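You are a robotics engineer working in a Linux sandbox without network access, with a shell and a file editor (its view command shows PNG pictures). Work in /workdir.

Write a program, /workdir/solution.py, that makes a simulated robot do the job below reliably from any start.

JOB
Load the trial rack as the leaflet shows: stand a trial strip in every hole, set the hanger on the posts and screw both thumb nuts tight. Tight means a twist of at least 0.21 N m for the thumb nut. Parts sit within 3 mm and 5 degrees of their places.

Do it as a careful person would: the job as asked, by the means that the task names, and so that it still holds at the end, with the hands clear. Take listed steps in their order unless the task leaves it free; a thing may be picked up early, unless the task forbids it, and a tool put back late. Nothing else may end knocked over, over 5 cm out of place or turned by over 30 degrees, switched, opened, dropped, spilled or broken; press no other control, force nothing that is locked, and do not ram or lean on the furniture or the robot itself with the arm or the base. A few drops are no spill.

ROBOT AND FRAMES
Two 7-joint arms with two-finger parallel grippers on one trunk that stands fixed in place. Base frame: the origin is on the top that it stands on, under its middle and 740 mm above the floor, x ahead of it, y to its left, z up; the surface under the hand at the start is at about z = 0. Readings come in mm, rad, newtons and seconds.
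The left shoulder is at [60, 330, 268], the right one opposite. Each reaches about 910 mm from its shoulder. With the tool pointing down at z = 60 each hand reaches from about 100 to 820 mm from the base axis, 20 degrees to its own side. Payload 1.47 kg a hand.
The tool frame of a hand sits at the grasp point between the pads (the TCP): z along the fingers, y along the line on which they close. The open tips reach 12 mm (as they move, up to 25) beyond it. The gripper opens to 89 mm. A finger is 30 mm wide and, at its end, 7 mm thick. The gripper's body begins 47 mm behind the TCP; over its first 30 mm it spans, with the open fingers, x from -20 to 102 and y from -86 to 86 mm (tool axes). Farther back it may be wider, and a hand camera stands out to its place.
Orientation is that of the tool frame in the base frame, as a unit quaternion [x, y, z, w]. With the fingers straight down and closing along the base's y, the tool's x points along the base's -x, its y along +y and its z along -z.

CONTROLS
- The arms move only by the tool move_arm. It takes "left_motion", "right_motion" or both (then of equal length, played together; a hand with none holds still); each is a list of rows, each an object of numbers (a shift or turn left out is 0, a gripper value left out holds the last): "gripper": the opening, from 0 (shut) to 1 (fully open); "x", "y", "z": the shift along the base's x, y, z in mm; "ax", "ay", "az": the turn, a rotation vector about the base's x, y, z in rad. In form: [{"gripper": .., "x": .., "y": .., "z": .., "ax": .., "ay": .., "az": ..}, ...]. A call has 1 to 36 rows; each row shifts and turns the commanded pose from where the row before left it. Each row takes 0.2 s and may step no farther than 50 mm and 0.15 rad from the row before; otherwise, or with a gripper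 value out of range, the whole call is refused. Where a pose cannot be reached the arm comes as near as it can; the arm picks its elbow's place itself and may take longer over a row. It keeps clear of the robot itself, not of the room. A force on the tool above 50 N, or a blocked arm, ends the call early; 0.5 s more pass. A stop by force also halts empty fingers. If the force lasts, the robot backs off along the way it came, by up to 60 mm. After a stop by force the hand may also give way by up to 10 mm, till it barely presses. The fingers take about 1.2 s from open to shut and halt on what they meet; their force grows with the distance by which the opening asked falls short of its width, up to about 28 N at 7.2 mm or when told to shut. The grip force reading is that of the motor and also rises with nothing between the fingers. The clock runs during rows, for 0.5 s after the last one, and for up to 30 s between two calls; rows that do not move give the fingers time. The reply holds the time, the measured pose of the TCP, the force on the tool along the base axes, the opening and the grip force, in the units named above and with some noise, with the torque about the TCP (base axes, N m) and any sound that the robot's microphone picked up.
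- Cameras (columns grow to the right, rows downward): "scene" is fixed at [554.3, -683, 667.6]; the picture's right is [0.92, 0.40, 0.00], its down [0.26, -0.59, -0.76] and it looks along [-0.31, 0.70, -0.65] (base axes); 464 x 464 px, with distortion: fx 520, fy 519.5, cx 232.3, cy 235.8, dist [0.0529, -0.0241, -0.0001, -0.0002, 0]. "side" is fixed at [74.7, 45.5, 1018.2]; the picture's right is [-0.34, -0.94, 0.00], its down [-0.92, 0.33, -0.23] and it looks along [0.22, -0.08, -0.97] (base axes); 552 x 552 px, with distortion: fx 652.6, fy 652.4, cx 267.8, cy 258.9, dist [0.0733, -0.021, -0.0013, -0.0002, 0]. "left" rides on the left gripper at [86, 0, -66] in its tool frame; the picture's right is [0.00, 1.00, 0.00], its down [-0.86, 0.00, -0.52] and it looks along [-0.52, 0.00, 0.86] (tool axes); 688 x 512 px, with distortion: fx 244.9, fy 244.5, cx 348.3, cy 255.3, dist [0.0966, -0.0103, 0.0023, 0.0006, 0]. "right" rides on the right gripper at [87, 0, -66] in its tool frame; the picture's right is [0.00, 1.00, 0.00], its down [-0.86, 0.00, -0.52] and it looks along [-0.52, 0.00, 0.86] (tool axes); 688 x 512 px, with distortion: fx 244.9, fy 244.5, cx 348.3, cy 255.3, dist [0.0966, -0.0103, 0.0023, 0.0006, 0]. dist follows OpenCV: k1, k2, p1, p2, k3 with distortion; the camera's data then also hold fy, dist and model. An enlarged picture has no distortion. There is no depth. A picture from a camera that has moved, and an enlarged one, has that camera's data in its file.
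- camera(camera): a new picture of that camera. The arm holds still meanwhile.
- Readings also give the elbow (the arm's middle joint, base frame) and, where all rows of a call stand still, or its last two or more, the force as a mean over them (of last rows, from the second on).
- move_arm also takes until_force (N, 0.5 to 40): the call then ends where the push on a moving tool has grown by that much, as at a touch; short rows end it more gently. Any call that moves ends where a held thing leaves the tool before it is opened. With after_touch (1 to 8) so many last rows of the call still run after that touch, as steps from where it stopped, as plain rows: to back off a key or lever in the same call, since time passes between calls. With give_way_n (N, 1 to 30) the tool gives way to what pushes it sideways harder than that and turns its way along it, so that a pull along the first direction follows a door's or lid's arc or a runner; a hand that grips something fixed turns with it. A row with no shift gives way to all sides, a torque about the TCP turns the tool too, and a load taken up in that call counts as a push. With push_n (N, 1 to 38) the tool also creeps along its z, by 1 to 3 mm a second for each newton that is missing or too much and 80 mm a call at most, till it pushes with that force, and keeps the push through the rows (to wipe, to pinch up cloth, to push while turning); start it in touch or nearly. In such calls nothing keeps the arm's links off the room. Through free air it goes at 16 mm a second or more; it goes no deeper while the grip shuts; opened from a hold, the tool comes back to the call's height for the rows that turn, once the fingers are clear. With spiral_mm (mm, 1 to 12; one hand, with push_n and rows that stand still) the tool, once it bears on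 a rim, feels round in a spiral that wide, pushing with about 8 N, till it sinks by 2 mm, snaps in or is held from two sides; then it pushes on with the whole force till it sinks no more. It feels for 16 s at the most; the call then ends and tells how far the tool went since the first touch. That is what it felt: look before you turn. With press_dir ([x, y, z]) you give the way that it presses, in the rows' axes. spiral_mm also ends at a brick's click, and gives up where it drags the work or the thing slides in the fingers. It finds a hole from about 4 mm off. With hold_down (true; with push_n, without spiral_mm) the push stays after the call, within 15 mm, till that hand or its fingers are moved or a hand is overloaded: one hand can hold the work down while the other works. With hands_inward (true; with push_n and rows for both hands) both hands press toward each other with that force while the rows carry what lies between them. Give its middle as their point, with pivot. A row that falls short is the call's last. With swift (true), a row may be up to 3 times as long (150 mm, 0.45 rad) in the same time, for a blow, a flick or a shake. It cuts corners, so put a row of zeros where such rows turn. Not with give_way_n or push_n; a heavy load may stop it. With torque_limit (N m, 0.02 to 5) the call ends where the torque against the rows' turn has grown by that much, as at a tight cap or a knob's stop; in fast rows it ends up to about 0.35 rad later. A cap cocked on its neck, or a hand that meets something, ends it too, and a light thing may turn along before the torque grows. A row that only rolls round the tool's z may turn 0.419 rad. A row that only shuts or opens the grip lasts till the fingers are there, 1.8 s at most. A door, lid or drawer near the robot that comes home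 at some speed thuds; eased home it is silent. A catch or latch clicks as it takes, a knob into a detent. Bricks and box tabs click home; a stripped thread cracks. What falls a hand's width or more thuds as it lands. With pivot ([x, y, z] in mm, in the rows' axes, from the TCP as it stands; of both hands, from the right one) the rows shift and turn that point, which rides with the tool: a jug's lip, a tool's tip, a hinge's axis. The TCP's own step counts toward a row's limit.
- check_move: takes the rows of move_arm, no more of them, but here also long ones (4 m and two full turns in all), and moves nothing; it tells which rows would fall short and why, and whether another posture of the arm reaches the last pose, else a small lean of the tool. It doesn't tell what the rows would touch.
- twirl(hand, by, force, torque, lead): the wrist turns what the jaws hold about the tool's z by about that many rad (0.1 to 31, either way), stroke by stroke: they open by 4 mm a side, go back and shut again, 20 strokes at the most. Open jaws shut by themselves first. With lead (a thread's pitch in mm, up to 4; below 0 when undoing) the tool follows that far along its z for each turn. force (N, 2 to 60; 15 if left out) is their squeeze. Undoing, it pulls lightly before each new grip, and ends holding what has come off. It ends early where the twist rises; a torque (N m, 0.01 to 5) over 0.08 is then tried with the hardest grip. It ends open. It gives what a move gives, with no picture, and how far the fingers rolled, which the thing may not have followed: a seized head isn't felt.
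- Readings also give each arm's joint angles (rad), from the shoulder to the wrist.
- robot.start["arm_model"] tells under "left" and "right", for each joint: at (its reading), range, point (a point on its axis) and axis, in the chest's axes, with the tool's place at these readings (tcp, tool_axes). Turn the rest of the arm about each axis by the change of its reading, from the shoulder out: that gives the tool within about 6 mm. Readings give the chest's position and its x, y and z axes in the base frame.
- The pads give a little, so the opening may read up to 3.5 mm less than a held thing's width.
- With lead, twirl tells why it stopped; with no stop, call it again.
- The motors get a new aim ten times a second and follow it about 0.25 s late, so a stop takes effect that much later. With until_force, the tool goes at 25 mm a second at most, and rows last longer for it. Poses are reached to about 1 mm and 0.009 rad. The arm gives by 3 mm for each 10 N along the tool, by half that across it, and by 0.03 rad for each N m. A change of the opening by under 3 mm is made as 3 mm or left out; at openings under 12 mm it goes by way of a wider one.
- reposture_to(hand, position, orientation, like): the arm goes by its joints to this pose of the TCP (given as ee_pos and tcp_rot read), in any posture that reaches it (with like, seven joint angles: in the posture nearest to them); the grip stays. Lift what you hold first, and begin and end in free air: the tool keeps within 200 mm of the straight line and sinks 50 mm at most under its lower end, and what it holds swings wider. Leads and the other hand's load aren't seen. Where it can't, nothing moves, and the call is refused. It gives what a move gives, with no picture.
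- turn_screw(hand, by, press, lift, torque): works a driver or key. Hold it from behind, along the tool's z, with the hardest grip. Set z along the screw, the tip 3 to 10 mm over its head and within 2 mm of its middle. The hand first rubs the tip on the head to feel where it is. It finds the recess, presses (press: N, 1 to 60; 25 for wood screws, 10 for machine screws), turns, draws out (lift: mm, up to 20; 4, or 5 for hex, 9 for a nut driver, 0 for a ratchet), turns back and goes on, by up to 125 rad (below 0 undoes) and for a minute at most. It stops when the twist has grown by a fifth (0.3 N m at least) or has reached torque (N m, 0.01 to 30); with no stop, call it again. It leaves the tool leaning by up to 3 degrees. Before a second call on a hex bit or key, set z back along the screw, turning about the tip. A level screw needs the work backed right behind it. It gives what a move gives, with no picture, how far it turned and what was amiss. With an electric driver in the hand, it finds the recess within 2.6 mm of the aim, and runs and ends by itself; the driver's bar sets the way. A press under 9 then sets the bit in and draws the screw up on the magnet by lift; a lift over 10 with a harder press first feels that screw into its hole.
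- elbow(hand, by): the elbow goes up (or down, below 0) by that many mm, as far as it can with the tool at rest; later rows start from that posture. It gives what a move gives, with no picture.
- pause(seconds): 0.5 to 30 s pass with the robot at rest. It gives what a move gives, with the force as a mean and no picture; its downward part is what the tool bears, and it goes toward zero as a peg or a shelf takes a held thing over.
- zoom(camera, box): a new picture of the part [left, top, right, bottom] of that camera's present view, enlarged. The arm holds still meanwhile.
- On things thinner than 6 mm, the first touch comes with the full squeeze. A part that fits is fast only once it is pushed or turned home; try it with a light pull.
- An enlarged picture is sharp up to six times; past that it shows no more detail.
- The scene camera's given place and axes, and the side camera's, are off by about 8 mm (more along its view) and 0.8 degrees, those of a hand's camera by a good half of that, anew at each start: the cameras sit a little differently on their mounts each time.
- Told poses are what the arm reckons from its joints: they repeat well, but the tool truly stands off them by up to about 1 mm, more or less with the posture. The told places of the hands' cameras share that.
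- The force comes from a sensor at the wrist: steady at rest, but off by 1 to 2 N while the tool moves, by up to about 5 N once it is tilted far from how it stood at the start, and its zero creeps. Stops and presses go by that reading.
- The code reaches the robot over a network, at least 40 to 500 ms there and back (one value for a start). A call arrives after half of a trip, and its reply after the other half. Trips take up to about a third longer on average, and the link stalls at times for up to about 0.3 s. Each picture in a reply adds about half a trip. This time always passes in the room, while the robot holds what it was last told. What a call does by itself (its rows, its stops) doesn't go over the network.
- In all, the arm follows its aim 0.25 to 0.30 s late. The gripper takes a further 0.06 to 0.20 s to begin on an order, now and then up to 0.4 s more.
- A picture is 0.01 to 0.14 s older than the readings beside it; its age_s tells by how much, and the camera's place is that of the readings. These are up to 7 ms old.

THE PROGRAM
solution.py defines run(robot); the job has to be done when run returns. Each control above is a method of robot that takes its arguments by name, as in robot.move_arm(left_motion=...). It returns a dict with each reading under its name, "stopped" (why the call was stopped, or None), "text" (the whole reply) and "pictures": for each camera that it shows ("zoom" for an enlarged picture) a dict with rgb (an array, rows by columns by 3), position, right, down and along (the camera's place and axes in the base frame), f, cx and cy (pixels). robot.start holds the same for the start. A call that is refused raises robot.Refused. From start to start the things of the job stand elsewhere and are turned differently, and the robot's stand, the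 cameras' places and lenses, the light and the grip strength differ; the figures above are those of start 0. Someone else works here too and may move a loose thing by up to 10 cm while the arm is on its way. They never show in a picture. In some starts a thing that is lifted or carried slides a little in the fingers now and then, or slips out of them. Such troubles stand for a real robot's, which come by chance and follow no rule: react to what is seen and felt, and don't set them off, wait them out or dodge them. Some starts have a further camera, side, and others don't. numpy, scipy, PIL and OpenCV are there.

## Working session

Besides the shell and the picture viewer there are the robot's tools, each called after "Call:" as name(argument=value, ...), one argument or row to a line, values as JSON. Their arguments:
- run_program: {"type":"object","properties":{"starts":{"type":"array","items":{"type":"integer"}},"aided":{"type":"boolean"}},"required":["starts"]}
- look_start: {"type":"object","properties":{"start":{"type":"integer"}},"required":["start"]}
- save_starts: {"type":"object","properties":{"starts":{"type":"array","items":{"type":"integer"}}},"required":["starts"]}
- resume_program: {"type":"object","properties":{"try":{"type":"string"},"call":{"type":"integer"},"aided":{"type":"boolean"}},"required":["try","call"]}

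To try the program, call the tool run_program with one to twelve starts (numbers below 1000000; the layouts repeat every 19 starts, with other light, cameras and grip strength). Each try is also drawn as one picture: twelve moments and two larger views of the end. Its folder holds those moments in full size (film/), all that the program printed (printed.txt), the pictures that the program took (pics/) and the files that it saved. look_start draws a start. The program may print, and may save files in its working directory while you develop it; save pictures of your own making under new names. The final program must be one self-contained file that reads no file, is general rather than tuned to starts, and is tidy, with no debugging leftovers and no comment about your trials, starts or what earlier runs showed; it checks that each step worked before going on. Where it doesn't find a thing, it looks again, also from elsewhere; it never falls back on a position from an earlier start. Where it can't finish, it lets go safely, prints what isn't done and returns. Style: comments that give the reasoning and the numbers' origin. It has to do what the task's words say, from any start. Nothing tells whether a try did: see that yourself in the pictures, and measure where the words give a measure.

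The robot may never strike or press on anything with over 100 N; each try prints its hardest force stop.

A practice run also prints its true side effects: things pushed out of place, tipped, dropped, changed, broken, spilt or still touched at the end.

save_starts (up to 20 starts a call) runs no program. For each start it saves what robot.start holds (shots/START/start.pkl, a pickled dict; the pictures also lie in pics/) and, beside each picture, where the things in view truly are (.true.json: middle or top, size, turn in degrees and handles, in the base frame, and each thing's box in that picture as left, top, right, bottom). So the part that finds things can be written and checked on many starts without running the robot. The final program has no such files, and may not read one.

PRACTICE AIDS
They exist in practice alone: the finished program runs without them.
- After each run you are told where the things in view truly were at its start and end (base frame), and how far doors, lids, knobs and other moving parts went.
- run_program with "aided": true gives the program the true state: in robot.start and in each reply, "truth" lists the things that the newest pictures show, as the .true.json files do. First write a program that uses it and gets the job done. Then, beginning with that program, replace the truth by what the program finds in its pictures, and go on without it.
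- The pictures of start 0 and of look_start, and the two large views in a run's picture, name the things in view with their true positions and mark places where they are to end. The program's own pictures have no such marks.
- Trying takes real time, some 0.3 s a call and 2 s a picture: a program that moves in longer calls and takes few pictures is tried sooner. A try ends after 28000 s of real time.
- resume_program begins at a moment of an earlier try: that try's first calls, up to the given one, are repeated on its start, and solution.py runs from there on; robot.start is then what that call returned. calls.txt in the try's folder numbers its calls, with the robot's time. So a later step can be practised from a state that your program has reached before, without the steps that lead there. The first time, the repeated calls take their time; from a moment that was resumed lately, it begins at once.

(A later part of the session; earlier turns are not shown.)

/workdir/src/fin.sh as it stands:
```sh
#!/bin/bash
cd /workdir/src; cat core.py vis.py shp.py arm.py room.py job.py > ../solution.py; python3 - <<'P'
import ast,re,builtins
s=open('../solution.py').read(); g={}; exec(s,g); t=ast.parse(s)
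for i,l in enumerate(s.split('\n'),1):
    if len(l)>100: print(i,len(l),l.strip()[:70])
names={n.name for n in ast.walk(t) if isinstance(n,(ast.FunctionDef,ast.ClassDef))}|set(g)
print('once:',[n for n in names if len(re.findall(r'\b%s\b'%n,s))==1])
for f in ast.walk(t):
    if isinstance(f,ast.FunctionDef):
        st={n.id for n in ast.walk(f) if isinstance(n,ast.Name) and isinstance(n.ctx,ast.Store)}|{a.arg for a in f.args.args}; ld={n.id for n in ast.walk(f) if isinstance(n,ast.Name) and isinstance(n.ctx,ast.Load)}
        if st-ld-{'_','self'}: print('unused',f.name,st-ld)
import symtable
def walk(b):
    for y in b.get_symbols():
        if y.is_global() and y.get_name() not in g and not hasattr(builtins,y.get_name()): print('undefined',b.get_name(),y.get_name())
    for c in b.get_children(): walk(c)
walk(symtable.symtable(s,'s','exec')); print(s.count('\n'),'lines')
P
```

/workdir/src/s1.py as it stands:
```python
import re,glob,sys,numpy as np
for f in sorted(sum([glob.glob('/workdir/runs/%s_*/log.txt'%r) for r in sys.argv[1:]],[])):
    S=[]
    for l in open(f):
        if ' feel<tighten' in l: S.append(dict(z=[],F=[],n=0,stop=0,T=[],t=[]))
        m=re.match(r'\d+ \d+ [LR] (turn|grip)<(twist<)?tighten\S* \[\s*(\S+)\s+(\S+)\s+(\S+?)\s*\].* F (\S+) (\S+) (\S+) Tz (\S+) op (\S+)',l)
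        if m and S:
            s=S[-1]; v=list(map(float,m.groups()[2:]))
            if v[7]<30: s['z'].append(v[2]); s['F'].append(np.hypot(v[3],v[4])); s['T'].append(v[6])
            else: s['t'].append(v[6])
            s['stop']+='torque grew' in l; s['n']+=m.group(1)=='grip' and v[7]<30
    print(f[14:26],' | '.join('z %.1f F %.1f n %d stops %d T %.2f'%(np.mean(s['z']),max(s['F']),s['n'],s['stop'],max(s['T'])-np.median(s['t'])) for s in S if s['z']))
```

Call:
run_program(
  starts=[152,153,155,156,157,160,161,163,165,168],
  aided=true,
)

```text
start 152: the program ran to its end; ended at 1585 s after 868 calls; force stops 0; side effects: none; picture: runs/035_start152/film.png
truly, at the start (base frame, mm): trial strip middle [250.0, 213.0, 14.0], turned -92.0 degrees; trial strip middle [282.0, 211.0, 14.0], turned -90.0 degrees; trial strip middle [316.0, 212.0, 14.0], turned -89.0 degrees; trial strip middle [350.0, 218.0, 14.0], turned -85.0 degrees; trial strip middle [384.0, 217.0, 14.0], turned -87.0 degrees; trial strip middle [423.0, 209.0, 14.0], turned -86.0 degrees; trial strip middle [452.0, 220.0, 14.0], turned -85.0 degrees; trial strip middle [264.0, -260.0, 14.0], turned -90.0 degrees; trial strip middle [299.0, -258.0, 14.0], turned -93.0 degrees; trial strip middle [333.0, -255.0, 14.0], turned -89.0 degrees; trial strip middle [368.0, -255.0, 14.0], turned -97.0 degrees; trial strip middle [401.0, -253.0, 14.0], turned -95.0 degrees; trial strip middle [454.0, -253.0, 14.0], turned -87.0 degrees; rack hanger middle [124.0, -46.0, 66.0], turned 77.0 degrees; thumb nut middle [217.0, -35.0, 7.0], turned 67.0 degrees; thumb nut middle [572.0, -225.0, 7.0], turned -130.0 degrees
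truly, at the end (base frame, mm): trial strip middle [343.0, -86.0, 60.0], turned -114.0 degrees; trial strip middle [342.0, -63.0, 60.0], turned -115.0 degrees; trial strip middle [344.0, -41.0, 60.0], turned -114.0 degrees; trial strip middle [344.0, -20.0, 60.0], turned -115.0 degrees; trial strip middle [344.0, 2.0, 60.0], turned -114.0 degrees; trial strip middle [345.0, 25.0, 60.0], turned -115.0 degrees; trial strip middle [344.0, 46.0, 60.0], turned -116.0 degrees; trial strip middle [366.0, 35.0, 60.0], turned 67.0 degrees; trial strip middle [365.0, 13.0, 60.0], turned 66.0 degrees; trial strip middle [366.0, -9.0, 60.0], turned 66.0 degrees; trial strip middle [366.0, -30.0, 60.0], turned 66.0 degrees; trial strip middle [365.0, -53.0, 60.0], turned 68.0 degrees; trial strip middle [365.0, -75.0, 60.0], turned 67.0 degrees; rack hanger middle [354.0, -20.0, 178.0], turned -90.0 degrees; thumb nut middle [356.0, 74.0, 122.0], turned -6.0 degrees; thumb nut middle [354.0, -112.0, 122.0], turned -73.0 degrees
[866] Done: the rack is loaded and both nuts are tight.
real 1886 s

start 153: the program ran to its end; ended at 1839 s after 873 calls; force stops 0; side effects: none; picture: runs/035_start153/film.png
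truly, at the start (base frame, mm): trial strip middle [198.0, 214.0, 14.0], turned -91.0 degrees; trial strip middle [232.0, 211.0, 14.0], turned -90.0 degrees; trial strip middle [266.0, 212.0, 14.0], turned -89.0 degrees; trial strip middle [300.0, 218.0, 14.0], turned -85.0 degrees; trial strip middle [342.0, 217.0, 14.0], turned -86.0 degrees; trial strip middle [368.0, 211.0, 14.0], turned -89.0 degrees; trial strip middle [402.0, 220.0, 14.0], turned -85.0 degrees; trial strip middle [220.0, -259.0, 14.0], turned -90.0 degrees; trial strip middle [249.0, -258.0, 14.0], turned -93.0 degrees; trial strip middle [283.0, -255.0, 14.0], turned -89.0 degrees; trial strip middle [317.0, -253.0, 14.0], turned -95.0 degrees; trial strip middle [351.0, -253.0, 14.0], turned -95.0 degrees; trial strip middle [385.0, -253.0, 14.0], turned -90.0 degrees; rack hanger middle [169.0, -38.0, 66.0], turned -88.0 degrees; thumb nut middle [148.0, 144.0, 7.0], turned 66.0 degrees; thumb nut middle [109.0, -233.0, 7.0], turned 107.0 degrees
truly, at the end (base frame, mm): trial strip middle [294.0, -87.0, 60.0], turned -173.0 degrees; trial strip middle [294.0, -64.0, 60.0], turned -159.0 degrees; trial strip middle [294.0, -43.0, 60.0], turned 109.0 degrees; trial strip middle [294.0, -21.0, 60.0], turned 116.0 degrees; trial strip middle [294.0, 0.0, 60.0], turned 112.0 degrees; trial strip middle [295.0, 23.0, 60.0], turned 108.0 degrees; trial strip middle [295.0, 46.0, 60.0], turned -134.0 degrees; trial strip middle [317.0, 34.0, 60.0], turned -86.0 degrees; trial strip middle [316.0, 12.0, 60.0], turned -73.0 degrees; trial strip middle [317.0, -10.0, 60.0], turned -80.0 degrees; trial strip middle [316.0, -32.0, 60.0], turned -74.0 degrees; trial strip middle [316.0, -54.0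, 60.0], turned -78.0 degrees; trial strip middle [316.0, -77.0, 60.0], turned -81.0 degrees; rack hanger middle [306.0, -20.0, 178.0], turned -90.0 degrees; thumb nut middle [306.0, 72.0, 122.0], turned 87.0 degrees; thumb nut middle [305.0, -114.0, 122.0], turned 32.0 degrees
[871] Done: the rack is loaded and both nuts are tight.
real 2100 s

start 155: the program ran to its end; ended at 1662 s after 897 calls; force stops 0; side effects: none; picture: runs/035_start155/film.png
truly, at the start (base frame, mm): trial strip middle [248.0, 264.0, 14.0], turned -91.0 degrees; trial strip middle [289.0, 259.0, 14.0], turned -98.0 degrees; trial strip middle [316.0, 262.0, 14.0], turned -89.0 degrees; trial strip middle [344.0, 265.0, 14.0], turned -84.0 degrees; trial strip middle [384.0, 267.0, 14.0], turned -87.0 degrees; trial strip middle [423.0, 260.0, 14.0], turned -94.0 degrees; trial strip middle [452.0, 270.0, 14.0], turned -85.0 degrees; trial strip middle [265.0, -208.0, 14.0], turned -93.0 degrees; trial strip middle [299.0, -208.0, 14.0], turned -93.0 degrees; trial strip middle [333.0, -205.0, 14.0], turned -89.0 degrees; trial strip middle [362.0, -204.0, 14.0], turned -99.0 degrees; trial strip middle [401.0, -203.0, 14.0], turned -95.0 degrees; trial strip middle [435.0, -203.0, 14.0], turned -90.0 degrees; rack hanger middle [188.0, -34.0, 66.0], turned -140.0 degrees; thumb nut middle [474.0, 5.0, 7.0], turned 77.0 degrees; thumb nut middle [194.0, 128.0, 7.0], turned 123.0 degrees
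truly, at the end (base frame, mm): trial strip middle [343.0, -36.0, 60.0], turned 119.0 degrees; trial strip middle [342.0, -14.0, 60.0], turned 118.0 degrees; trial strip middle [344.0, 7.0, 60.0], turned 118.0 degrees; trial strip middle [343.0, 29.0, 60.0], turned 118.0 degrees; trial strip middle [344.0, 52.0, 60.0], turned 120.0 degrees; trial strip middle [345.0, 75.0, 60.0], turned 83.0 degrees; trial strip middle [344.0, 96.0, 60.0], turned 118.0 degrees; trial strip middle [366.0, 85.0, 60.0], turned -61.0 degrees; trial strip middle [367.0, 63.0, 60.0], turned -63.0 degrees; trial strip middle [365.0, 41.0, 60.0], turned -63.0 degrees; trial strip middle [366.0, 18.0, 60.0], turned -62.0 degrees; trial strip middle [365.0, -3.0, 60.0], turned -61.0 degrees; trial strip middle [365.0, -26.0, 60.0], turned -61.0 degrees; rack hanger middle [355.0, 30.0, 178.0], turned -91.0 degrees; thumb nut middle [354.0, -63.0, 122.0], turned 45.0 degrees; thumb nut middle [356.0, 123.0, 122.0], turned 130.0 degrees
[895] Done: the rack is loaded and both nuts are tight.
real 2047 s

start 156: the program ran to its end; ended at 1947 s after 847 calls; force stops 0; side effects: none; picture: runs/035_start156/film.png
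truly, at the start (base frame, mm): trial strip middle [248.0, 264.0, 14.0], turned -91.0 degrees; trial strip middle [290.0, 260.0, 14.0], turned -95.0 degrees; trial strip middle [316.0, 262.0, 14.0], turned -89.0 degrees; trial strip middle [350.0, 268.0, 14.0], turned -85.0 degrees; trial strip middle [384.0, 267.0, 14.0], turned -87.0 degrees; trial strip middle [418.0, 261.0, 14.0], turned -89.0 degrees; trial strip middle [452.0, 270.0, 14.0], turned -85.0 degrees; trial strip middle [265.0, -208.0, 14.0], turned -93.0 degrees; trial strip middle [299.0, -208.0, 14.0], turned -93.0 degrees; trial strip middle [333.0, -205.0, 14.0], turned -89.0 degrees; trial strip middle [367.0, -203.0, 14.0], turned -95.0 degrees; trial strip middle [410.0, -204.0, 14.0], turned -92.0 degrees; trial strip middle [435.0, -203.0, 14.0], turned -90.0 degrees; rack hanger middle [201.0, -9.0, 66.0], turned -57.0 degrees; thumb nut middle [442.0, 142.0, 7.0], turned 10.0 degrees; thumb nut middle [90.0, -157.0, 7.0], turned -172.0 degrees
truly, at the end (base frame, mm): trial strip middle [344.0, -35.0, 60.0], turned -72.0 degrees; trial strip middle [344.0, -14.0, 60.0], turned -91.0 degrees; trial strip middle [344.0, 9.0, 60.0], turned -72.0 degrees; trial strip middle [345.0, 31.0, 60.0], turned -71.0 degrees; trial strip middle [344.0, 53.0, 60.0], turned -72.0 degrees; trial strip middle [344.0, 75.0, 60.0], turned -72.0 degrees; trial strip middle [345.0, 97.0, 60.0], turned -72.0 degrees; trial strip middle [366.0, 85.0, 60.0], turned 109.0 degrees; trial strip middle [367.0, 63.0, 60.0], turned 109.0 degrees; trial strip middle [366.0, 41.0, 60.0], turned 110.0 degrees; trial strip middle [366.0, 20.0, 60.0], turned 110.0 degrees; trial strip middle [366.0, -2.0, 60.0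], turned 110.0 degrees; trial strip middle [366.0, -25.0, 60.0], turned 109.0 degrees; rack hanger middle [356.0, 31.0, 178.0], turned -90.0 degrees; thumb nut middle [356.0, 124.0, 122.0], turned -24.0 degrees; thumb nut middle [355.0, -62.0, 122.0], turned 115.0 degrees
[845] Done: the rack is loaded and both nuts are tight.
real 2253 s

start 157: the program ran to its end; ended at 1669 s after 921 calls; force stops 0; side effects: none; picture: runs/035_start157/film.png
truly, at the start (base frame, mm): trial strip middle [198.0, 214.0, 14.0], turned -91.0 degrees; trial strip middle [232.0, 211.0, 14.0], turned -90.0 degrees; trial strip middle [266.0, 212.0, 14.0], turned -89.0 degrees; trial strip middle [307.0, 214.0, 14.0], turned -86.0 degrees; trial strip middle [334.0, 217.0, 14.0], turned -87.0 degrees; trial strip middle [360.0, 211.0, 14.0], turned -91.0 degrees; trial strip middle [392.0, 220.0, 14.0], turned -81.0 degrees; trial strip middle [210.0, -261.0, 14.0], turned -89.0 degrees; trial strip middle [247.0, -255.0, 14.0], turned -86.0 degrees; trial strip middle [283.0, -255.0, 14.0], turned -89.0 degrees; trial strip middle [317.0, -253.0, 14.0], turned -95.0 degrees; trial strip middle [351.0, -253.0, 14.0], turned -95.0 degrees; trial strip middle [385.0, -253.0, 14.0], turned -90.0 degrees; rack hanger middle [199.0, -34.0, 66.0], turned -86.0 degrees; thumb nut middle [107.0, -183.0, 7.0], turned -178.0 degrees; thumb nut middle [96.0, 95.0, 7.0], turned -130.0 degrees
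truly, at the end (base frame, mm): trial strip middle [294.0, -86.0, 60.0], turned 10.0 degrees; trial strip middle [294.0, -64.0, 60.0], turned 9.0 degrees; trial strip middle [293.0, -42.0, 60.0], turned 10.0 degrees; trial strip middle [293.0, -20.0, 60.0], turned 10.0 degrees; trial strip middle [293.0, 2.0, 60.0], turned 10.0 degrees; trial strip middle [294.0, 24.0, 60.0], turned 10.0 degrees; trial strip middle [293.0, 47.0, 60.0], turned 10.0 degrees; trial strip middle [315.0, 34.0, 60.0], turned -168.0 degrees; trial strip middle [315.0, 13.0, 60.0], turned -169.0 degrees; trial strip middle [315.0, -9.0, 60.0], turned -169.0 degrees; trial strip middle [315.0, -31.0, 60.0], turned -169.0 degrees; trial strip middle [315.0, -54.0, 60.0], turned -169.0 degrees; trial strip middle [315.0, -76.0, 60.0], turned -169.0 degrees; rack hanger middle [304.0, -20.0, 178.0], turned -90.0 degrees; thumb nut middle [304.0, -113.0, 122.0], turned 111.0 degrees; thumb nut middle [304.0, 73.0, 122.0], turned -90.0 degrees
[919] Done: the rack is loaded and both nuts are tight.
real 2066 s

start 160: the program ran to its end; ended at 1659 s after 911 calls; force stops 0; side effects: none; picture: runs/035_start160/film.png
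truly, at the start (base frame, mm): trial strip middle [249.0, 265.0, 14.0], turned -95.0 degrees; trial strip middle [286.0, 261.0, 14.0], turned -90.0 degrees; trial strip middle [316.0, 262.0, 14.0], turned -89.0 degrees; trial strip middle [350.0, 268.0, 14.0], turned -85.0 degrees; trial strip middle [384.0, 267.0, 14.0], turned -87.0 degrees; trial strip middle [418.0, 261.0, 14.0], turned -89.0 degrees; trial strip middle [452.0, 270.0, 14.0], turned -85.0 degrees; trial strip middle [265.0, -208.0, 14.0], turned -93.0 degrees; trial strip middle [301.0, -203.0, 14.0], turned -93.0 degrees; trial strip middle [339.0, -205.0, 14.0], turned -93.0 degrees; trial strip middle [367.0, -203.0, 14.0], turned -95.0 degrees; trial strip middle [401.0, -203.0, 14.0], turned -95.0 degrees; trial strip middle [435.0, -203.0, 14.0], turned -90.0 degrees; rack hanger middle [235.0, 29.0, 66.0], turned -88.0 degrees; thumb nut middle [209.0, 193.0, 7.0], turned -107.0 degrees; thumb nut middle [437.0, 85.0, 7.0], turned 7.0 degrees
truly, at the end (base frame, mm): trial strip middle [343.0, -37.0, 60.0], turned 50.0 degrees; trial strip middle [343.0, -16.0, 60.0], turned 48.0 degrees; trial strip middle [343.0, 8.0, 60.0], turned 49.0 degrees; trial strip middle [343.0, 28.0, 60.0], turned -90.0 degrees; trial strip middle [343.0, 51.0, 60.0], turned 50.0 degrees; trial strip middle [344.0, 73.0, 60.0], turned 49.0 degrees; trial strip middle [344.0, 95.0, 60.0], turned 50.0 degrees; trial strip middle [365.0, 84.0, 60.0], turned -130.0 degrees; trial strip middle [365.0, 63.0, 60.0], turned -128.0 degrees; trial strip middle [366.0, 40.0, 60.0], turned -129.0 degrees; trial strip middle [364.0, 18.0, 60.0], turned -130.0 degrees; trial strip middle [365.0, -4.0, 60.0], turned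 -130.0 degrees; trial strip middle [365.0, -26.0, 60.0], turned -130.0 degrees; rack hanger middle [354.0, 29.0, 178.0], turned -90.0 degrees; thumb nut middle [354.0, 122.0, 122.0], turned -118.0 degrees; thumb nut middle [354.0, -64.0, 122.0], turned -66.0 degrees
[909] Done: the rack is loaded and both nuts are tight.
real 1945 s

start 161: the program ran to its end; ended at 1791 s after 917 calls; force stops 0; side effects: none; picture: runs/035_start161/film.png
truly, at the start (base frame, mm): trial strip middle [248.0, 214.0, 14.0], turned -91.0 degrees; trial strip middle [278.0, 210.0, 14.0], turned -96.0 degrees; trial strip middle [317.0, 216.0, 14.0], turned -92.0 degrees; trial strip middle [350.0, 218.0, 14.0], turned -85.0 degrees; trial strip middle [392.0, 216.0, 14.0], turned -83.0 degrees; trial strip middle [418.0, 211.0, 14.0], turned -89.0 degrees; trial strip middle [452.0, 220.0, 14.0], turned -85.0 degrees; trial strip middle [252.0, -261.0, 14.0], turned -90.0 degrees; trial strip middle [299.0, -258.0, 14.0], turned -93.0 degrees; trial strip middle [333.0, -255.0, 14.0], turned -89.0 degrees; trial strip middle [367.0, -253.0, 14.0], turned -95.0 degrees; trial strip middle [401.0, -253.0, 14.0], turned -95.0 degrees; trial strip middle [435.0, -253.0, 14.0], turned -90.0 degrees; rack hanger middle [113.0, -135.0, 66.0], turned -162.0 degrees; thumb nut middle [599.0, 234.0, 7.0], turned 142.0 degrees; thumb nut middle [460.0, -119.0, 7.0], turned 26.0 degrees
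truly, at the end (base frame, mm): trial strip middle [345.0, -87.0, 60.0], turned 46.0 degrees; trial strip middle [344.0, -65.0, 60.0], turned 45.0 degrees; trial strip middle [345.0, -43.0, 60.0], turned 46.0 degrees; trial strip middle [344.0, -21.0, 60.0], turned 46.0 degrees; trial strip middle [345.0, 2.0, 60.0], turned 45.0 degrees; trial strip middle [345.0, 24.0, 60.0], turned 43.0 degrees; trial strip middle [345.0, 46.0, 60.0], turned 45.0 degrees; trial strip middle [367.0, 34.0, 60.0], turned -131.0 degrees; trial strip middle [367.0, 11.0, 60.0], turned 91.0 degrees; trial strip middle [367.0, -11.0, 60.0], turned 90.0 degrees; trial strip middle [366.0, -32.0, 60.0], turned -132.0 degrees; trial strip middle [366.0, -54.0, 60.0], turned -132.0 degrees; trial strip middle [367.0, -76.0, 60.0], turned -131.0 degrees; rack hanger middle [356.0, -20.0, 178.0], turned -90.0 degrees; thumb nut middle [355.0, -114.0, 122.0], turned 21.0 degrees; thumb nut middle [356.0, 72.0, 122.0], turned -32.0 degrees
[915] Done: the rack is loaded and both nuts are tight.
real 2109 s

start 163: the program ran to its end; ended at 1759 s after 883 calls; force stops 0; side effects: none; picture: runs/035_start163/film.png
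truly, at the start (base frame, mm): trial strip middle [198.0, 214.0, 14.0], turned -91.0 degrees; trial strip middle [232.0, 211.0, 14.0], turned -90.0 degrees; trial strip middle [266.0, 212.0, 14.0], turned -89.0 degrees; trial strip middle [300.0, 218.0, 14.0], turned -85.0 degrees; trial strip middle [334.0, 217.0, 14.0], turned -87.0 degrees; trial strip middle [368.0, 211.0, 14.0], turned -89.0 degrees; trial strip middle [402.0, 220.0, 14.0], turned -85.0 degrees; trial strip middle [215.0, -258.0, 14.0], turned -93.0 degrees; trial strip middle [256.0, -255.0, 14.0], turned -94.0 degrees; trial strip middle [283.0, -255.0, 14.0], turned -89.0 degrees; trial strip middle [311.0, -255.0, 14.0], turned -92.0 degrees; trial strip middle [351.0, -253.0, 14.0], turned -95.0 degrees; trial strip middle [400.0, -256.0, 14.0], turned -87.0 degrees; rack hanger middle [158.0, 11.0, 66.0], turned -93.0 degrees; thumb nut middle [129.0, 209.0, 7.0], turned 160.0 degrees; thumb nut middle [40.0, -147.0, 7.0], turned 57.0 degrees
truly, at the end (base frame, mm): trial strip middle [294.0, -86.0, 60.0], turned -174.0 degrees; trial strip middle [293.0, -64.0, 60.0], turned -172.0 degrees; trial strip middle [294.0, -42.0, 60.0], turned -172.0 degrees; trial strip middle [294.0, -19.0, 60.0], turned -173.0 degrees; trial strip middle [294.0, 2.0, 60.0], turned -172.0 degrees; trial strip middle [294.0, 24.0, 60.0], turned -173.0 degrees; trial strip middle [293.0, 47.0, 60.0], turned -173.0 degrees; trial strip middle [315.0, 36.0, 60.0], turned 9.0 degrees; trial strip middle [315.0, 13.0, 60.0], turned 1.0 degrees; trial strip middle [315.0, -8.0, 60.0], turned 12.0 degrees; trial strip middle [315.0, -30.0, 60.0], turned 9.0 degrees; trial strip middle [315.0, -52.0, 60.0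], turned 10.0 degrees; trial strip middle [316.0, -74.0, 60.0], turned 9.0 degrees; rack hanger middle [304.0, -20.0, 178.0], turned -90.0 degrees; thumb nut middle [305.0, 74.0, 122.0], turned 178.0 degrees; thumb nut middle [304.0, -112.0, 122.0], turned -32.0 degrees
[763] Trying again: the nut is not where it was seen.
[881] Done: the rack is loaded and both nuts are tight.
real 2025 s

start 165: the program ran to its end; ended at 1637 s after 866 calls; force stops 0; side effects: none; picture: runs/035_start165/film.png
truly, at the start (base frame, mm): trial strip middle [198.0, 114.0, 14.0], turned -91.0 degrees; trial strip middle [232.0, 111.0, 14.0], turned -90.0 degrees; trial strip middle [266.0, 112.0, 14.0], turned -89.0 degrees; trial strip middle [300.0, 118.0, 14.0], turned -85.0 degrees; trial strip middle [335.0, 117.0, 14.0], turned -89.0 degrees; trial strip middle [368.0, 111.0, 14.0], turned -89.0 degrees; trial strip middle [402.0, 120.0, 14.0], turned -85.0 degrees; trial strip middle [215.0, -358.0, 14.0], turned -93.0 degrees; trial strip middle [249.0, -358.0, 14.0], turned -93.0 degrees; trial strip middle [287.0, -353.0, 14.0], turned -89.0 degrees; trial strip middle [317.0, -353.0, 14.0], turned -95.0 degrees; trial strip middle [351.0, -353.0, 14.0], turned -95.0 degrees; trial strip middle [385.0, -353.0, 14.0], turned -90.0 degrees; rack hanger middle [131.0, -179.0, 66.0], turned -95.0 degrees; thumb nut middle [169.0, 10.0, 7.0], turned 76.0 degrees; thumb nut middle [392.0, -218.0, 7.0], turned -73.0 degrees
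truly, at the end (base frame, mm): trial strip middle [293.0, -187.0, 60.0], turned -80.0 degrees; trial strip middle [293.0, -164.0, 60.0], turned -80.0 degrees; trial strip middle [294.0, -142.0, 60.0], turned -80.0 degrees; trial strip middle [294.0, -121.0, 60.0], turned -80.0 degrees; trial strip middle [293.0, -98.0, 60.0], turned -79.0 degrees; trial strip middle [293.0, -76.0, 60.0], turned -80.0 degrees; trial strip middle [293.0, -55.0, 60.0], turned -80.0 degrees; trial strip middle [316.0, -110.0, 60.0], turned 97.0 degrees; trial strip middle [315.0, -132.0, 60.0], turned 91.0 degrees; trial strip middle [316.0, -153.0, 60.0], turned 98.0 degrees; trial strip middle [314.0, -176.0, 60.0], turned 97.0 degrees; rack hanger middle [304.0, -121.0, 178.0], turned -91.0 degrees; thumb nut middle [305.0, -28.0, 122.0], turned 97.0 degrees; thumb nut middle [304.0, -214.0, 122.0], turned -58.0 degrees; grid disc middle [265.0, -495.0, 4.0], turned -90.0 degrees; grid disc middle [340.0, -495.0, 4.0], turned -73.0 degrees
[864] Done: the rack is loaded and both nuts are tight.
real 1922 s

start 168: the program ran to its end; ended at 1698 s after 886 calls; force stops 0; side effects: none; picture: runs/035_start168/film.png
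truly, at the start (base frame, mm): trial strip middle [147.0, 113.0, 14.0], turned -91.0 degrees; trial strip middle [182.0, 111.0, 14.0], turned -90.0 degrees; trial strip middle [216.0, 112.0, 14.0], turned -89.0 degrees; trial strip middle [250.0, 118.0, 14.0], turned -85.0 degrees; trial strip middle [284.0, 117.0, 14.0], turned -87.0 degrees; trial strip middle [318.0, 111.0, 14.0], turned -89.0 degrees; trial strip middle [352.0, 120.0, 14.0], turned -85.0 degrees; trial strip middle [170.0, -359.0, 14.0], turned -92.0 degrees; trial strip middle [199.0, -358.0, 14.0], turned -93.0 degrees; trial strip middle [238.0, -355.0, 14.0], turned -84.0 degrees; trial strip middle [267.0, -353.0, 14.0], turned -95.0 degrees; trial strip middle [301.0, -353.0, 14.0], turned -95.0 degrees; trial strip middle [355.0, -353.0, 14.0], turned -83.0 degrees; rack hanger middle [140.0, -55.0, 66.0], turned -90.0 degrees; thumb nut middle [69.0, -217.0, 7.0], turned 76.0 degrees; thumb nut middle [377.0, -177.0, 7.0], turned -99.0 degrees
truly, at the end (base frame, mm): trial strip middle [243.0, -187.0, 60.0], turned 28.0 degrees; trial strip middle [244.0, -164.0, 60.0], turned 28.0 degrees; trial strip middle [243.0, -143.0, 60.0], turned 28.0 degrees; trial strip middle [244.0, -121.0, 60.0], turned 28.0 degrees; trial strip middle [244.0, -99.0, 60.0], turned 28.0 degrees; trial strip middle [244.0, -77.0, 60.0], turned 28.0 degrees; trial strip middle [245.0, -54.0, 60.0], turned 28.0 degrees; trial strip middle [266.0, -66.0, 60.0], turned -152.0 degrees; trial strip middle [266.0, -88.0, 60.0], turned -152.0 degrees; trial strip middle [265.0, -110.0, 60.0], turned 179.0 degrees; trial strip middle [265.0, -131.0, 60.0], turned -152.0 degrees; trial strip middle [266.0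, -154.0, 60.0], turned -152.0 degrees; trial strip middle [265.0, -175.0, 60.0], turned -152.0 degrees; rack hanger middle [256.0, -120.0, 178.0], turned -91.0 degrees; thumb nut middle [254.0, -214.0, 122.0], turned -1.0 degrees; thumb nut middle [256.0, -28.0, 122.0], turned -85.0 degrees
[884] Done: the rack is loaded and both nuts are tight.
real 2078 s
```

```bash
cd /workdir; python3 src/s1.py 035 | tail -40; cd src; python3 s2.py 035 | tail -30; ls /workdir; ls /workdir/tries 2>/dev/null | tail -12
```

```text
035_start152 z 144.6 F 3.1 n 10 stops 1 T 0.41 | z 145.0 F 4.9 n 10 stops 1 T 0.41
035_start153 z 145.1 F 2.3 n 10 stops 1 T 0.34 | z 144.9 F 6.6 n 10 stops 1 T 0.37
035_start155 z 144.9 F 2.2 n 10 stops 1 T 0.33 | z 145.3 F 4.6 n 10 stops 1 T 0.37
035_start156 z 144.5 F 2.4 n 10 stops 1 T 0.39 | z 144.3 F 1.8 n 10 stops 1 T 0.40
035_start157 z 144.6 F 2.1 n 10 stops 1 T 0.33 | z 144.9 F 5.7 n 10 stops 1 T 0.39
035_start160 z 144.5 F 2.3 n 10 stops 1 T 0.39 | z 144.4 F 3.7 n 10 stops 1 T 0.35
035_start161 z 144.3 F 3.4 n 10 stops 1 T 0.40 | z 144.2 F 5.1 n 10 stops 1 T 0.38
035_start163 z 144.7 F 1.7 n 10 stops 1 T 0.37 | z 144.2 F 4.2 n 10 stops 1 T 0.37
035_start165 z 144.0 F 3.2 n 10 stops 1 T 0.44 | z 144.6 F 5.2 n 10 stops 1 T 0.39
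035_start168 z 144.9 F 1.9 n 10 stops 1 T 0.39 | z 144.5 F 2.7 n 10 stops 1 T 0.34
   pic 84 r f0 held [ 4.2  0.1 20.9] q0.53: [ 0.4  0.  -8.4]OK
035_start153 
   pic 79 l f0 held [-9.   1.1 21. ] q0.56: [ 0.3  0.3 -9.4]OK 
   pic 86 r f0 held [ 4.9  0.5 21.1] q0.58: [ 0.2 -0.6 -8.4]OK
035_start155 
   pic 77 l f89 held [ 0.6 -1.6 20.4] q0.45: [ 0.6 -0.4 -9.3]OK 
   pic 84 r f0 held [-2.   0.3 20.5] q0.40: [ 0.6 -0.1 -8.8]OK
035_start156 
   pic 76 l f0 held [-7.5 -0.5 20.5] q0.55: [ 0.5  0.2 -9.3]OK 
   pic 83 r f0 held [ 1.7  0.4 21.3] q0.54: [ 0.   0.1 -9.4]OK
035_start157 
   pic 81 l f90 held [-0.9 -0.4 20.8] q0.41: [ 0.2  0.1 -9.5]OK 
   pic 88 r f0 held [ 3.6  0.6 21.4] q0.54: [ 0.9 -0.5 -8.8]OK
035_start160 
   pic 82 l f74 held [-2.2  0.3 20.8] q0.48: [ 0.   0.1 -9.5]OK 
   pic 89 l f-75 held [-8.2  0.9 20.3] q0.52: [ 0.5 -0.1 -8.8]OK
035_start161 
   pic 83 l f179 held [-9.5 -0.3 20.1] q0.50: [ -0.2   0.5 -10. ]OK 
   pic 90 l f0 held [ 6.5  0.7 21.4] q0.51: [ 0.3  0.  -9.5]OK
035_start163 
   pic 77 l f0 held [-4.9 -0.2 23.8] q0.52: [ 0.5  0.3 -9.3]OK 
   pic 88 r f-104 held [-2.   0.5 20.5] q0.44: [ 0.5 -0.3 -8.9]OK
035_start165 
   pic 77 l f90 held [ 0.5 -0.5 19.6] q0.48: [ 0.5  0.2 -1.1] 
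   pic 78 l f90 held [ 0.3 -0.2 19.6] q0.48: [ 0.4 -0.3 -9.1]OK 
   pic 85 r f0 held [-0.5  0.5 20.2] q0.54: [ 0.5  0.3 -8.9]OK
035_start168 
   pic 77 r f0 held [-0.8 -0.  21.1] q0.51: [ 0.3  0.1 -9.9]OK 
   pic 84 r f0 held [ 3.8  0.2 22.3] q0.48: [ 0.2 -0.1 -8.8]OK
[ 0.35 -0.02  0.26 -0.   -9.16  1.  ] [0.23 0.28 0.37 0.27 0.43 0.  ]
L.sh
a1.py
a2.py
a3.py
a4.py
a5.py
a6.py
base.py
c0left.npy
cal0.pkl
geo.py
kin.py
mont.py
obs5.pkl
pics
runs
shots
show.sh
solution.py
src
start0
v
z.sh
```

```bash
cd /workdir/src; ./fin.sh | grep -v "undefined top"; wc -l ../solution.py; sed -n 1,420p ../solution.py
```

```text
once: ['__mul__', '__call__']
1428 lines
1428 ../solution.py
"""Loads the trial rack: thirteen strips, then the hanger, then both thumb nuts, screwed tight.

Everything is found with the hand cameras, which are first calibrated on the rack's holes. A part
is spotted by its tint and measured by fitting its known outline to the edges in a picture. It is
looked at just before the grip, and again in the hand, and then goes into place by feel. Each step
is checked by sight before the next begins, and is repeated if it did not work.

Lengths are in mm and angles in degrees, unless a comment says otherwise.
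"""
from collections import namedtuple
from contextlib import suppress
from dataclasses import dataclass
from functools import cache
from itertools import combinations, product

import cv2
import numpy as np
from scipy.ndimage import maximum_filter1d
from scipy.optimize import least_squares
from scipy.spatial.transform import Rotation as Rot

UP = np.array([0.0, 0.0, 1.0])
FULL_OPENING = 88.8
TIP = 25.0            # nearly shut fingertips reach this far beyond the TCP
UPRIGHT = (0.0, 0.0)  # no lean
CAMERA = np.array([86.0, 0.0, -66.0])  # in the tool frame


class Retry(Exception):
    """A step went wrong in a way that a fresh attempt may mend."""


class GiveUp(Exception):
    """The job cannot be finished."""


# ---- geometry

def wrap(degrees):
    return (degrees + 180.0) % 360.0 - 180.0


def heading(vector):
    return float(np.degrees(np.arctan2(vector[1], vector[0])))


def about_z(degrees):
    return Rot.from_euler("z", degrees, degrees=True)


def apart(a, b):
    """Distance seen from above."""
    return float(np.hypot(a[0] - b[0], a[1] - b[1]))


def angle(a, b):
    return np.degrees(np.arccos(np.clip(np.dot(a, b), -1, 1)))


class Pose:
    """A rigid frame; calling it maps points of that frame to the parent frame."""

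    def __init__(self, at, rot=Rot.identity()):
        self.at = np.array(at, float)
        self.rot = rot
        self.axes = rot.as_matrix().T

    def __call__(self, points):
        return np.asarray(points, float) @ self.axes + self.at

    def __mul__(self, other):
        return Pose(self(other.at), self.rot * other.rot)

    def local(self, points):
        return (np.asarray(points, float) - self.at) @ self.axes.T

    def inverse(self):
        return Pose(self.local([0, 0, 0]), self.rot.inv())

    def moved(self, shift):
        return Pose(self.at + shift, self.rot)

    def at_height(self, z):
        return Pose([self.at[0], self.at[1], z], self.rot)

    @property
    def yaw(self):
        return heading(self.axes[0])


FINGERS_DOWN = Rot.from_quat([1, 0, 0, 0])  # camera side toward +x


def tool_pose(at, facing, lean=UPRIGHT):
    """Fingers down, camera side toward the heading `facing`, then leaned by a level
    rotation vector (degrees)."""
    return Pose(at, Rot.from_rotvec([*lean, 0], degrees=True) * about_z(facing) * FINGERS_DOWN)


def facing_and_lean(pose):
    """The inverse of tool_pose."""
    axis = np.cross(-UP, pose.axes[2])
    sine = np.linalg.norm(axis)
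    lean = axis * np.arctan2(sine, -pose.axes[2, 2]) / max(sine, 1e-9)
    return heading(Rot.from_rotvec(-lean).apply(pose.axes[0])), np.degrees(lean[:2])


def leaning(at, facing, slant, way=0):
    """A tool pose that leans by `slant` toward the heading `way`, counted from the camera."""
    return tool_pose(at, facing, slant * about_z(facing + way).apply([0, 1, 0])[:2])


def backed(pose, distance):
    """The tool pose drawn back along the fingers."""
    return pose * Pose([0, 0, -distance])


def overhead(pose, z):
    """The tool pose drawn back to that height, with its lean eased to 25 degrees."""
    facing, lean = facing_and_lean(pose)
    steep = tool_pose(pose.at, facing, lean * 25 / max(25, np.linalg.norm(lean)))
    return backed(steep, (pose.at[2] - z) / steep.axes[2, 2])


# ---- seeing

class View:
    """An enlarged (so undistorted) picture with its camera's corrected pose."""

    def __init__(self, picture, mount):
        self.rgb = cv2.GaussianBlur(picture["rgb"].astype(np.float32), (0, 0), 0.7)
        self.lens = np.array([[picture["f"], 0, picture["cx"]],
                              [0, picture["f"], picture["cy"]], [0, 0, 1]])
        self.told = camera_pose(picture)
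        self.pose = self.told * mount
        self.image = cache(lambda tint: tint(self.rgb))

    def sample(self, tint, points):
        """The tint at a 2-D array of points in space; NaN outside the picture."""
        rays = self.pose.local(points) @ self.lens.T
        pixels = rays[..., :2] / np.maximum(rays[..., 2:], 1.0)
        return cv2.remap(self.image(tint), pixels.astype(np.float32), None, cv2.INTER_LINEAR,
                         borderValue=np.nan)


def camera_pose(picture):
    axes = np.array([picture["right"], picture["down"], picture["along"]])
    return Pose(picture["position"], Rot.from_matrix(axes.T))


# Tints are differences of log colour: a camera's gain and cast only add a constant to them,
# so a part's contrast with what lies round it is the same in any light, glare included.
def purple(rgb):
    return np.log(rgb + 8) @ np.float32([0.5, -1, 0.5])


def blue(rgb):
    """Glare can bleach the hanger's bright plate, so overexposure counts as its tint."""
    return np.log(rgb + 8) @ np.float32([0, -1, 1]) + (rgb[..., 1] - 230).clip(0) / 200


def yellow(rgb):
    return np.log(rgb + 8) @ np.float32([0.5, 0.5, -1])


def colour(rgb):
    return rgb / np.median(rgb[::4, ::4])


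def dark(rgb):
    return -colour(rgb).mean(axis=2)


def ring(radius, count):
    angles = np.arange(count) * 2 * np.pi / count
    return radius * np.c_[np.cos(angles), np.sin(angles), np.zeros(count)]


def circle(centre, radius, count, sense=1):
    """Outline samples: rows of a point and the direction in which the tint falls there."""
    return np.c_[centre + ring(radius, count), ring(sense, count)]


def two_sides(axis, half, positions, sense=1):
    """Outline samples of the two straight edges at +-half on that axis."""
    out, along = np.eye(3)[axis], np.eye(3)[1 - axis]
    return np.array([np.r_[side * half * out + position * along, side * sense * out]
                     for side in (1, -1) for position in positions])


def nudge(values):
    """The pose of a shift and a rotation vector."""
    return Pose(values[:3], Rot.from_rotvec(values[3:], degrees=True))


@dataclass(eq=False)
class Shape:
    """A flat face of a part, in a frame at its middle with z out of the face."""

    name: str
    outline: np.ndarray
    reaches: tuple           # how far the successive rounds of a fit look for an edge
    least: float = 0.6       # the share of the outline that has to fit
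    slack: tuple = (0, 0)    # how far the outline is slid about before those rounds
    thickness: float = 0.0
    tint: object = None
    probes: list = ()        # pairs of patches: the first has more of the tint than the second,
    contrast: float = 0.0    # by this much at least
    patch: tuple = (3, 3)
    turns: tuple = (0,)      # at which the probes are tried
    grain: float = 1.0       # step of that search

    def spot(self, view, plane, radius):
        """Rough poses of the face in that plane, within `radius` of its origin; the clearest
        first. For each turn, the picture is warped into a view from above and probed there."""
        image = view.image(self.tint)
        blank = float(np.median(image))
        probes = np.round(np.array(self.probes)[..., :2] / self.grain).astype(int)
        margin, half = np.abs(probes).max(), int(radius / self.grain)
        size = 2 * (half + margin) + 1
        found = []
        for turn in self.turns:
            frame = plane * Pose([0, 0, 0], about_z(turn))
            seen = view.pose.inverse() * frame
            corner = seen(np.array([1, 1, 0]) * -(half + margin) * self.grain)
            above = cv2.warpPerspective(
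                image, view.lens @ np.c_[seen.axes[:2].T * self.grain, corner], (size, size),
                flags=cv2.INTER_LINEAR | cv2.WARP_INVERSE_MAP, borderValue=blank)
            above = cv2.blur(above, [int(side / self.grain) // 2 * 2 + 1 for side in self.patch])
            patches = [[above[margin + y:size - margin + y, margin + x:size - margin + x]
                        for x, y in pair] for pair in probes]
            contrasts = np.array([inside - outside for inside, outside in patches])
            score = (contrasts.min(0) > self.contrast) / np.mean(contrasts.clip(0.01) ** -2, axis=0)
            peaks = (score > 0) & (score == cv2.dilate(score, np.ones((9, 9))))
            for row, column in np.argwhere(peaks):
                at = frame(np.array([column - half, row - half, 0]) * self.grain)
                found.append((score[row, column], Pose(at, frame.rot)))
        extent = np.abs(self.outline[:, :2]).max(0) + 3
        poses = []
        for _, pose in sorted(found, key=lambda item: -item[0]):
            if all((np.abs(other.local(pose.at)[:2]) > extent).any() for other in poses):
                poses.append(pose)
        return [pose for pose in poses if np.linalg.norm(pose.at - plane.at) <= radius]

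    def contour(self, camera, coarse):
        """The outline samples as they show from that point of the part's frame."""
        points, falls = self.outline[:, :3].copy(), self.outline[:, 3:]
        if coarse:  # a side that faces the camera has the tint too
            points[np.sum(falls * (camera - points), axis=1) > 0, 2] = -self.thickness
        return points, falls

    def edges(self, view, pose, reach):
        """The outline points that have an edge within reach, each with the normal (camera
        axes) of the plane of sight through that edge. Far from the edge, only the tint tells
        it from others; close to it, the plain step in colour is sharper."""
        outline, falls = self.contour(pose.local(view.pose.at), reach > 1)
        falls = pose.rot.apply(falls)
        points = pose(outline)
        offsets = np.arange(-10 * reach - 12, 10 * reach + 13) / 10
        profiles = view.sample(self.tint if reach > 1 else colour,
                               points[:, None] + offsets[:, None] * falls[:, None])
        windows = np.lib.stride_tricks.sliding_window_view(profiles, 25, axis=1)
        drops = np.nan_to_num(windows[..., :12].mean(-1) - windows[..., 13:].mean(-1))
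        if drops.ndim == 3:
            drops = np.linalg.norm(drops, axis=2)
        best, drop = drops.argmax(1), drops.max(1)
        clear = ((drop > max(0.03, 0.25 * np.quantile(drop, 0.8)))
                 & (best > 0) & (best < drops.shape[1] - 1))
        sights = points + offsets[best + 12, None] * falls - view.pose.at
        normals = np.cross(sights, np.cross(falls, pose.axes[2])) @ view.pose.axes.T
        normals /= np.linalg.norm(normals, axis=1, keepdims=True)
        return outline[clear], normals[clear]

    def slide(self, view, pose):
        """The pose, shifted in its plane to where the outline meets the most steps in colour."""
        grid = np.meshgrid(*(np.arange(-slack, slack + 0.1, 0.5) for slack in self.slack), 0)
        shifts = np.stack(grid, axis=-1).reshape(-1, 1, 3)
        points, falls = shifts + self.outline[:, :3], 0.7 * self.outline[:, 3:]
        outside, inside = (view.sample(colour, pose(points + side * falls)) for side in (1, -1))
        scores = np.nansum(np.sqrt(np.linalg.norm(outside - inside, axis=2)), axis=1)
        return pose * Pose(shifts[scores.argmax(), 0])

    def fit(self, views, guess, doubt):
        """The pose that brings the outline onto its edges, and the share of the outline that
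        then lies within 0.6 mm of one. `doubt` tells how far off the guess may be, along (mm)
        and about (degrees) its own axes."""
        def pose(step):
            return guess * nudge((scaled + step) * doubt)

        def misses(step):
            return np.concatenate([edge_misses(view.pose, pose(step), found)
                                   for view, found in zip(views, edges)])

        def residuals(step):
            return np.r_[soften(misses(step), reach / 4), 0.3 * (scaled + step)]

        guess, scaled = self.slide(views[0], guess), np.zeros(6)
        for reach in self.reaches:
            edges = [self.edges(view, pose(0), reach) for view in views]
            scaled = scaled + least_squares(residuals, np.zeros(6)).x
        return pose(0), np.sum(np.abs(misses(0)) < 0.6) / len(self.outline) / len(views)

    def fit_lower(self, view, highest, doubt):
        """The best fit of a face that may lie up to about 12 mm below the given pose."""
        return best(self.fit([view], highest.moved(-sag * UP), doubt) for sag in (0, 3, 6, 9, 12))


class Turned(Shape):
    """A round part seen from any side. Its outline samples are circles about z, each falling
    halfway between the flat face and the round side that meet there."""

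    def contour(self, camera, coarse):
        points, falls = self.outline[:, :3], self.outline[:, 3:]
        toward = falls * (camera - points)
        side, face = toward[:, :2].sum(axis=1) > 0, toward[:, 2] > 0
        bore = np.sum(falls[:, :2] * points[:, :2], axis=1) < 0
        shown = (side != face) & ~bore if coarse else face | side & ~bore
        across = np.cross(camera - points, np.cross(falls, UP))
        across *= np.sum(across * falls, axis=1, keepdims=True)
        return points[shown], (across / np.linalg.norm(across, axis=1, keepdims=True))[shown]


def best(fits):
    return max(fits, key=lambda fit: fit[1])


def edge_misses(camera, pose, edges):
    """How far the outline points lie from the planes of sight through their edges."""
    points, normals = edges
    return np.sum(camera.local(pose(points)) * normals, axis=1)


def soften(misses, scale):
    """Residuals whose squares give Cauchy's loss, so that stray edges count for little."""
    return np.sign(misses) * scale * np.sqrt(np.log1p((misses / scale) ** 2))


# ---- the kit

# Its sizes are measured in pictures and by touch. The rack's frame lies in the middle
# of its top plate, with x toward the row of six holes, which the leaflet fills first.
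PLATE_Z = 60.0
HOLES = np.array([[11, 22 * (i - 2.5), 0] for i in range(6)]
                 + [[-11, 22 * (3 - i), 0] for i in range(7)])
POST_Y = 93.0
SHOULDER_Z = 112.0   # of a post; the hanger rests there
STUD_Z = 130.0       # the top of its threaded end
STRIP_DEPTH = 45.0   # a seated strip reaches this far below the top plate
HOOK_HEIGHT = 129.0  # above the hanger's plate
NUT_WIDTH = 28.0
BORE = -7 * UP       # the lower end of a nut's bore, from its middle

# The least contrasts are about a third to a half of what the parts show.
RACK = Shape(
    "rack", np.vstack([circle(hole, 3.2, 16) for hole in HOLES]), (2, 1, 1),
    tint=dark, contrast=0.12, turns=np.arange(-30, 30, 1.5),
    probes=[(hole, hole + [0, y, 0]) for hole in HOLES for y in (-11, 11)])
STRIP = Shape(
    "strip", np.vstack([two_sides(1, 2.3, np.arange(-40, 41, 4)),
                        two_sides(0, 44.9, np.linspace(-1.2, 1.2, 7))]), (6, 3, 2),
    tint=purple, contrast=0.035, patch=(21, 3), turns=np.arange(0, 180, 3),
    probes=[((x, 0), (x, y)) for x in (-34, -11, 11, 34) for y in (-7, 7)]
    + [((34, 0), (57, 0)), ((-34, 0), (-57, 0))])
HANGER = Shape(
    "hanger", np.vstack([two_sides(1, 24, np.arange(-100, 101, 8)),
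                         two_sides(0, 105, np.arange(-20, 21, 4)),
                         circle([POST_Y, 0, 0], 3.75, 16, -1),
                         circle([-POST_Y, 0, 0], 3.75, 16, -1)]), (6, 2, 1, 1),
    thickness=3, tint=blue, contrast=0.05, patch=(30, 10), turns=np.arange(0, 180, 3), grain=2,
    probes=[((x, y), outside) for x in (-87, 87) for y in (-16, 16)
            for outside in ((x, 2 * y), (1.4 * x, y))])
# A thumb nut, in a frame at its middle: a wheel 10 mm thick over a hub of 4 mm, and the bore.
# It hides about half of these circles itself.
NUT = Turned(
    "nut", np.vstack([circle(z * UP, radius, count, sense) + [0, 0, 0, 0, 0, np.sign(z)]
                      for z, radius, count, sense in ((7, 13.8, 36, 1), (-3, 13.8, 36, 1),
                                                      (-7, 7.5, 18, 1), (7, 3.2, 18, -1),
                                                      (-7, 3.2, 18, -1))]),
    (10, 5, 3, 2, 1, 1), least=0.37,
    tint=yellow, contrast=0.35, patch=(13, 13), probes=[(0 * UP, far) for far in ring(26, 12)])
# A hanging strip, in a frame at the middle of the 18 mm that the pads hold.
HANGING = Shape(
    "strip", np.vstack([two_sides(1, 2.15, np.arange(60, 80, 2)),
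                        [[81, y, 0, 1, 0, 0] for y in np.linspace(-1.2, 1.2, 10)]]), (1, 1),
    slack=(25, 4))
# A stud, in a frame at its top with x away from the camera. Its silhouette is yellower than the
# hanger behind it. Highlights shift that by up to a millimetre, which its flat end sets right.
STUD_SIDES = [[0, 2.9 * side, -z, 0, side, 0] for side in (1, -1) for z in range(2, 11)]
STUD = Shape("stud", np.vstack([STUD_SIDES, circle(0, 2.1, 48)[np.arange(-4, 5)]]), (4, 2, 2),
             tint=yellow)
STUD_END = Shape("stud", np.vstack([STUD_SIDES, circle(0, 2.1, 24)]), (1, 1, 1), slack=(1, 1))


def spot_rack(view, near, radius):
    """The rack's rough pose, or None. Before it is calibrated, a camera's height can be so far
    off that the holes only match in a higher or lower plane."""
    planes = (Pose(near).at_height(PLATE_Z + lift) for lift in (0, 8, -8, 16, -16))
    return next((rack for plane in planes for rack in RACK.spot(view, plane, radius)), None)


def calibrate(views, racks):
    """The camera's offset on its mount, and the rack's pose, that explain all the views. A weak
    pull toward no offset settles what they leave open."""
    edges = [RACK.edges(view, rack, 1) for view, rack in zip(views, racks)]

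    def unpack(x):
        return nudge(x[:6]), Pose([x[6], x[7], PLATE_Z], about_z(x[8]))

    def misses(x):
        mount, rack = unpack(x)
        parts = [soften(edge_misses(view.told * mount, rack, found), 1.0)
                 for view, found in zip(views, edges)]
        return np.concatenate(parts + [x[:3] / 2, x[3:6] * 5])

    return unpack(least_squares(misses, np.r_[np.zeros(6), racks[0].at[:2], racks[0].yaw]).x)


# ---- moving an arm

def steps(poses):
```

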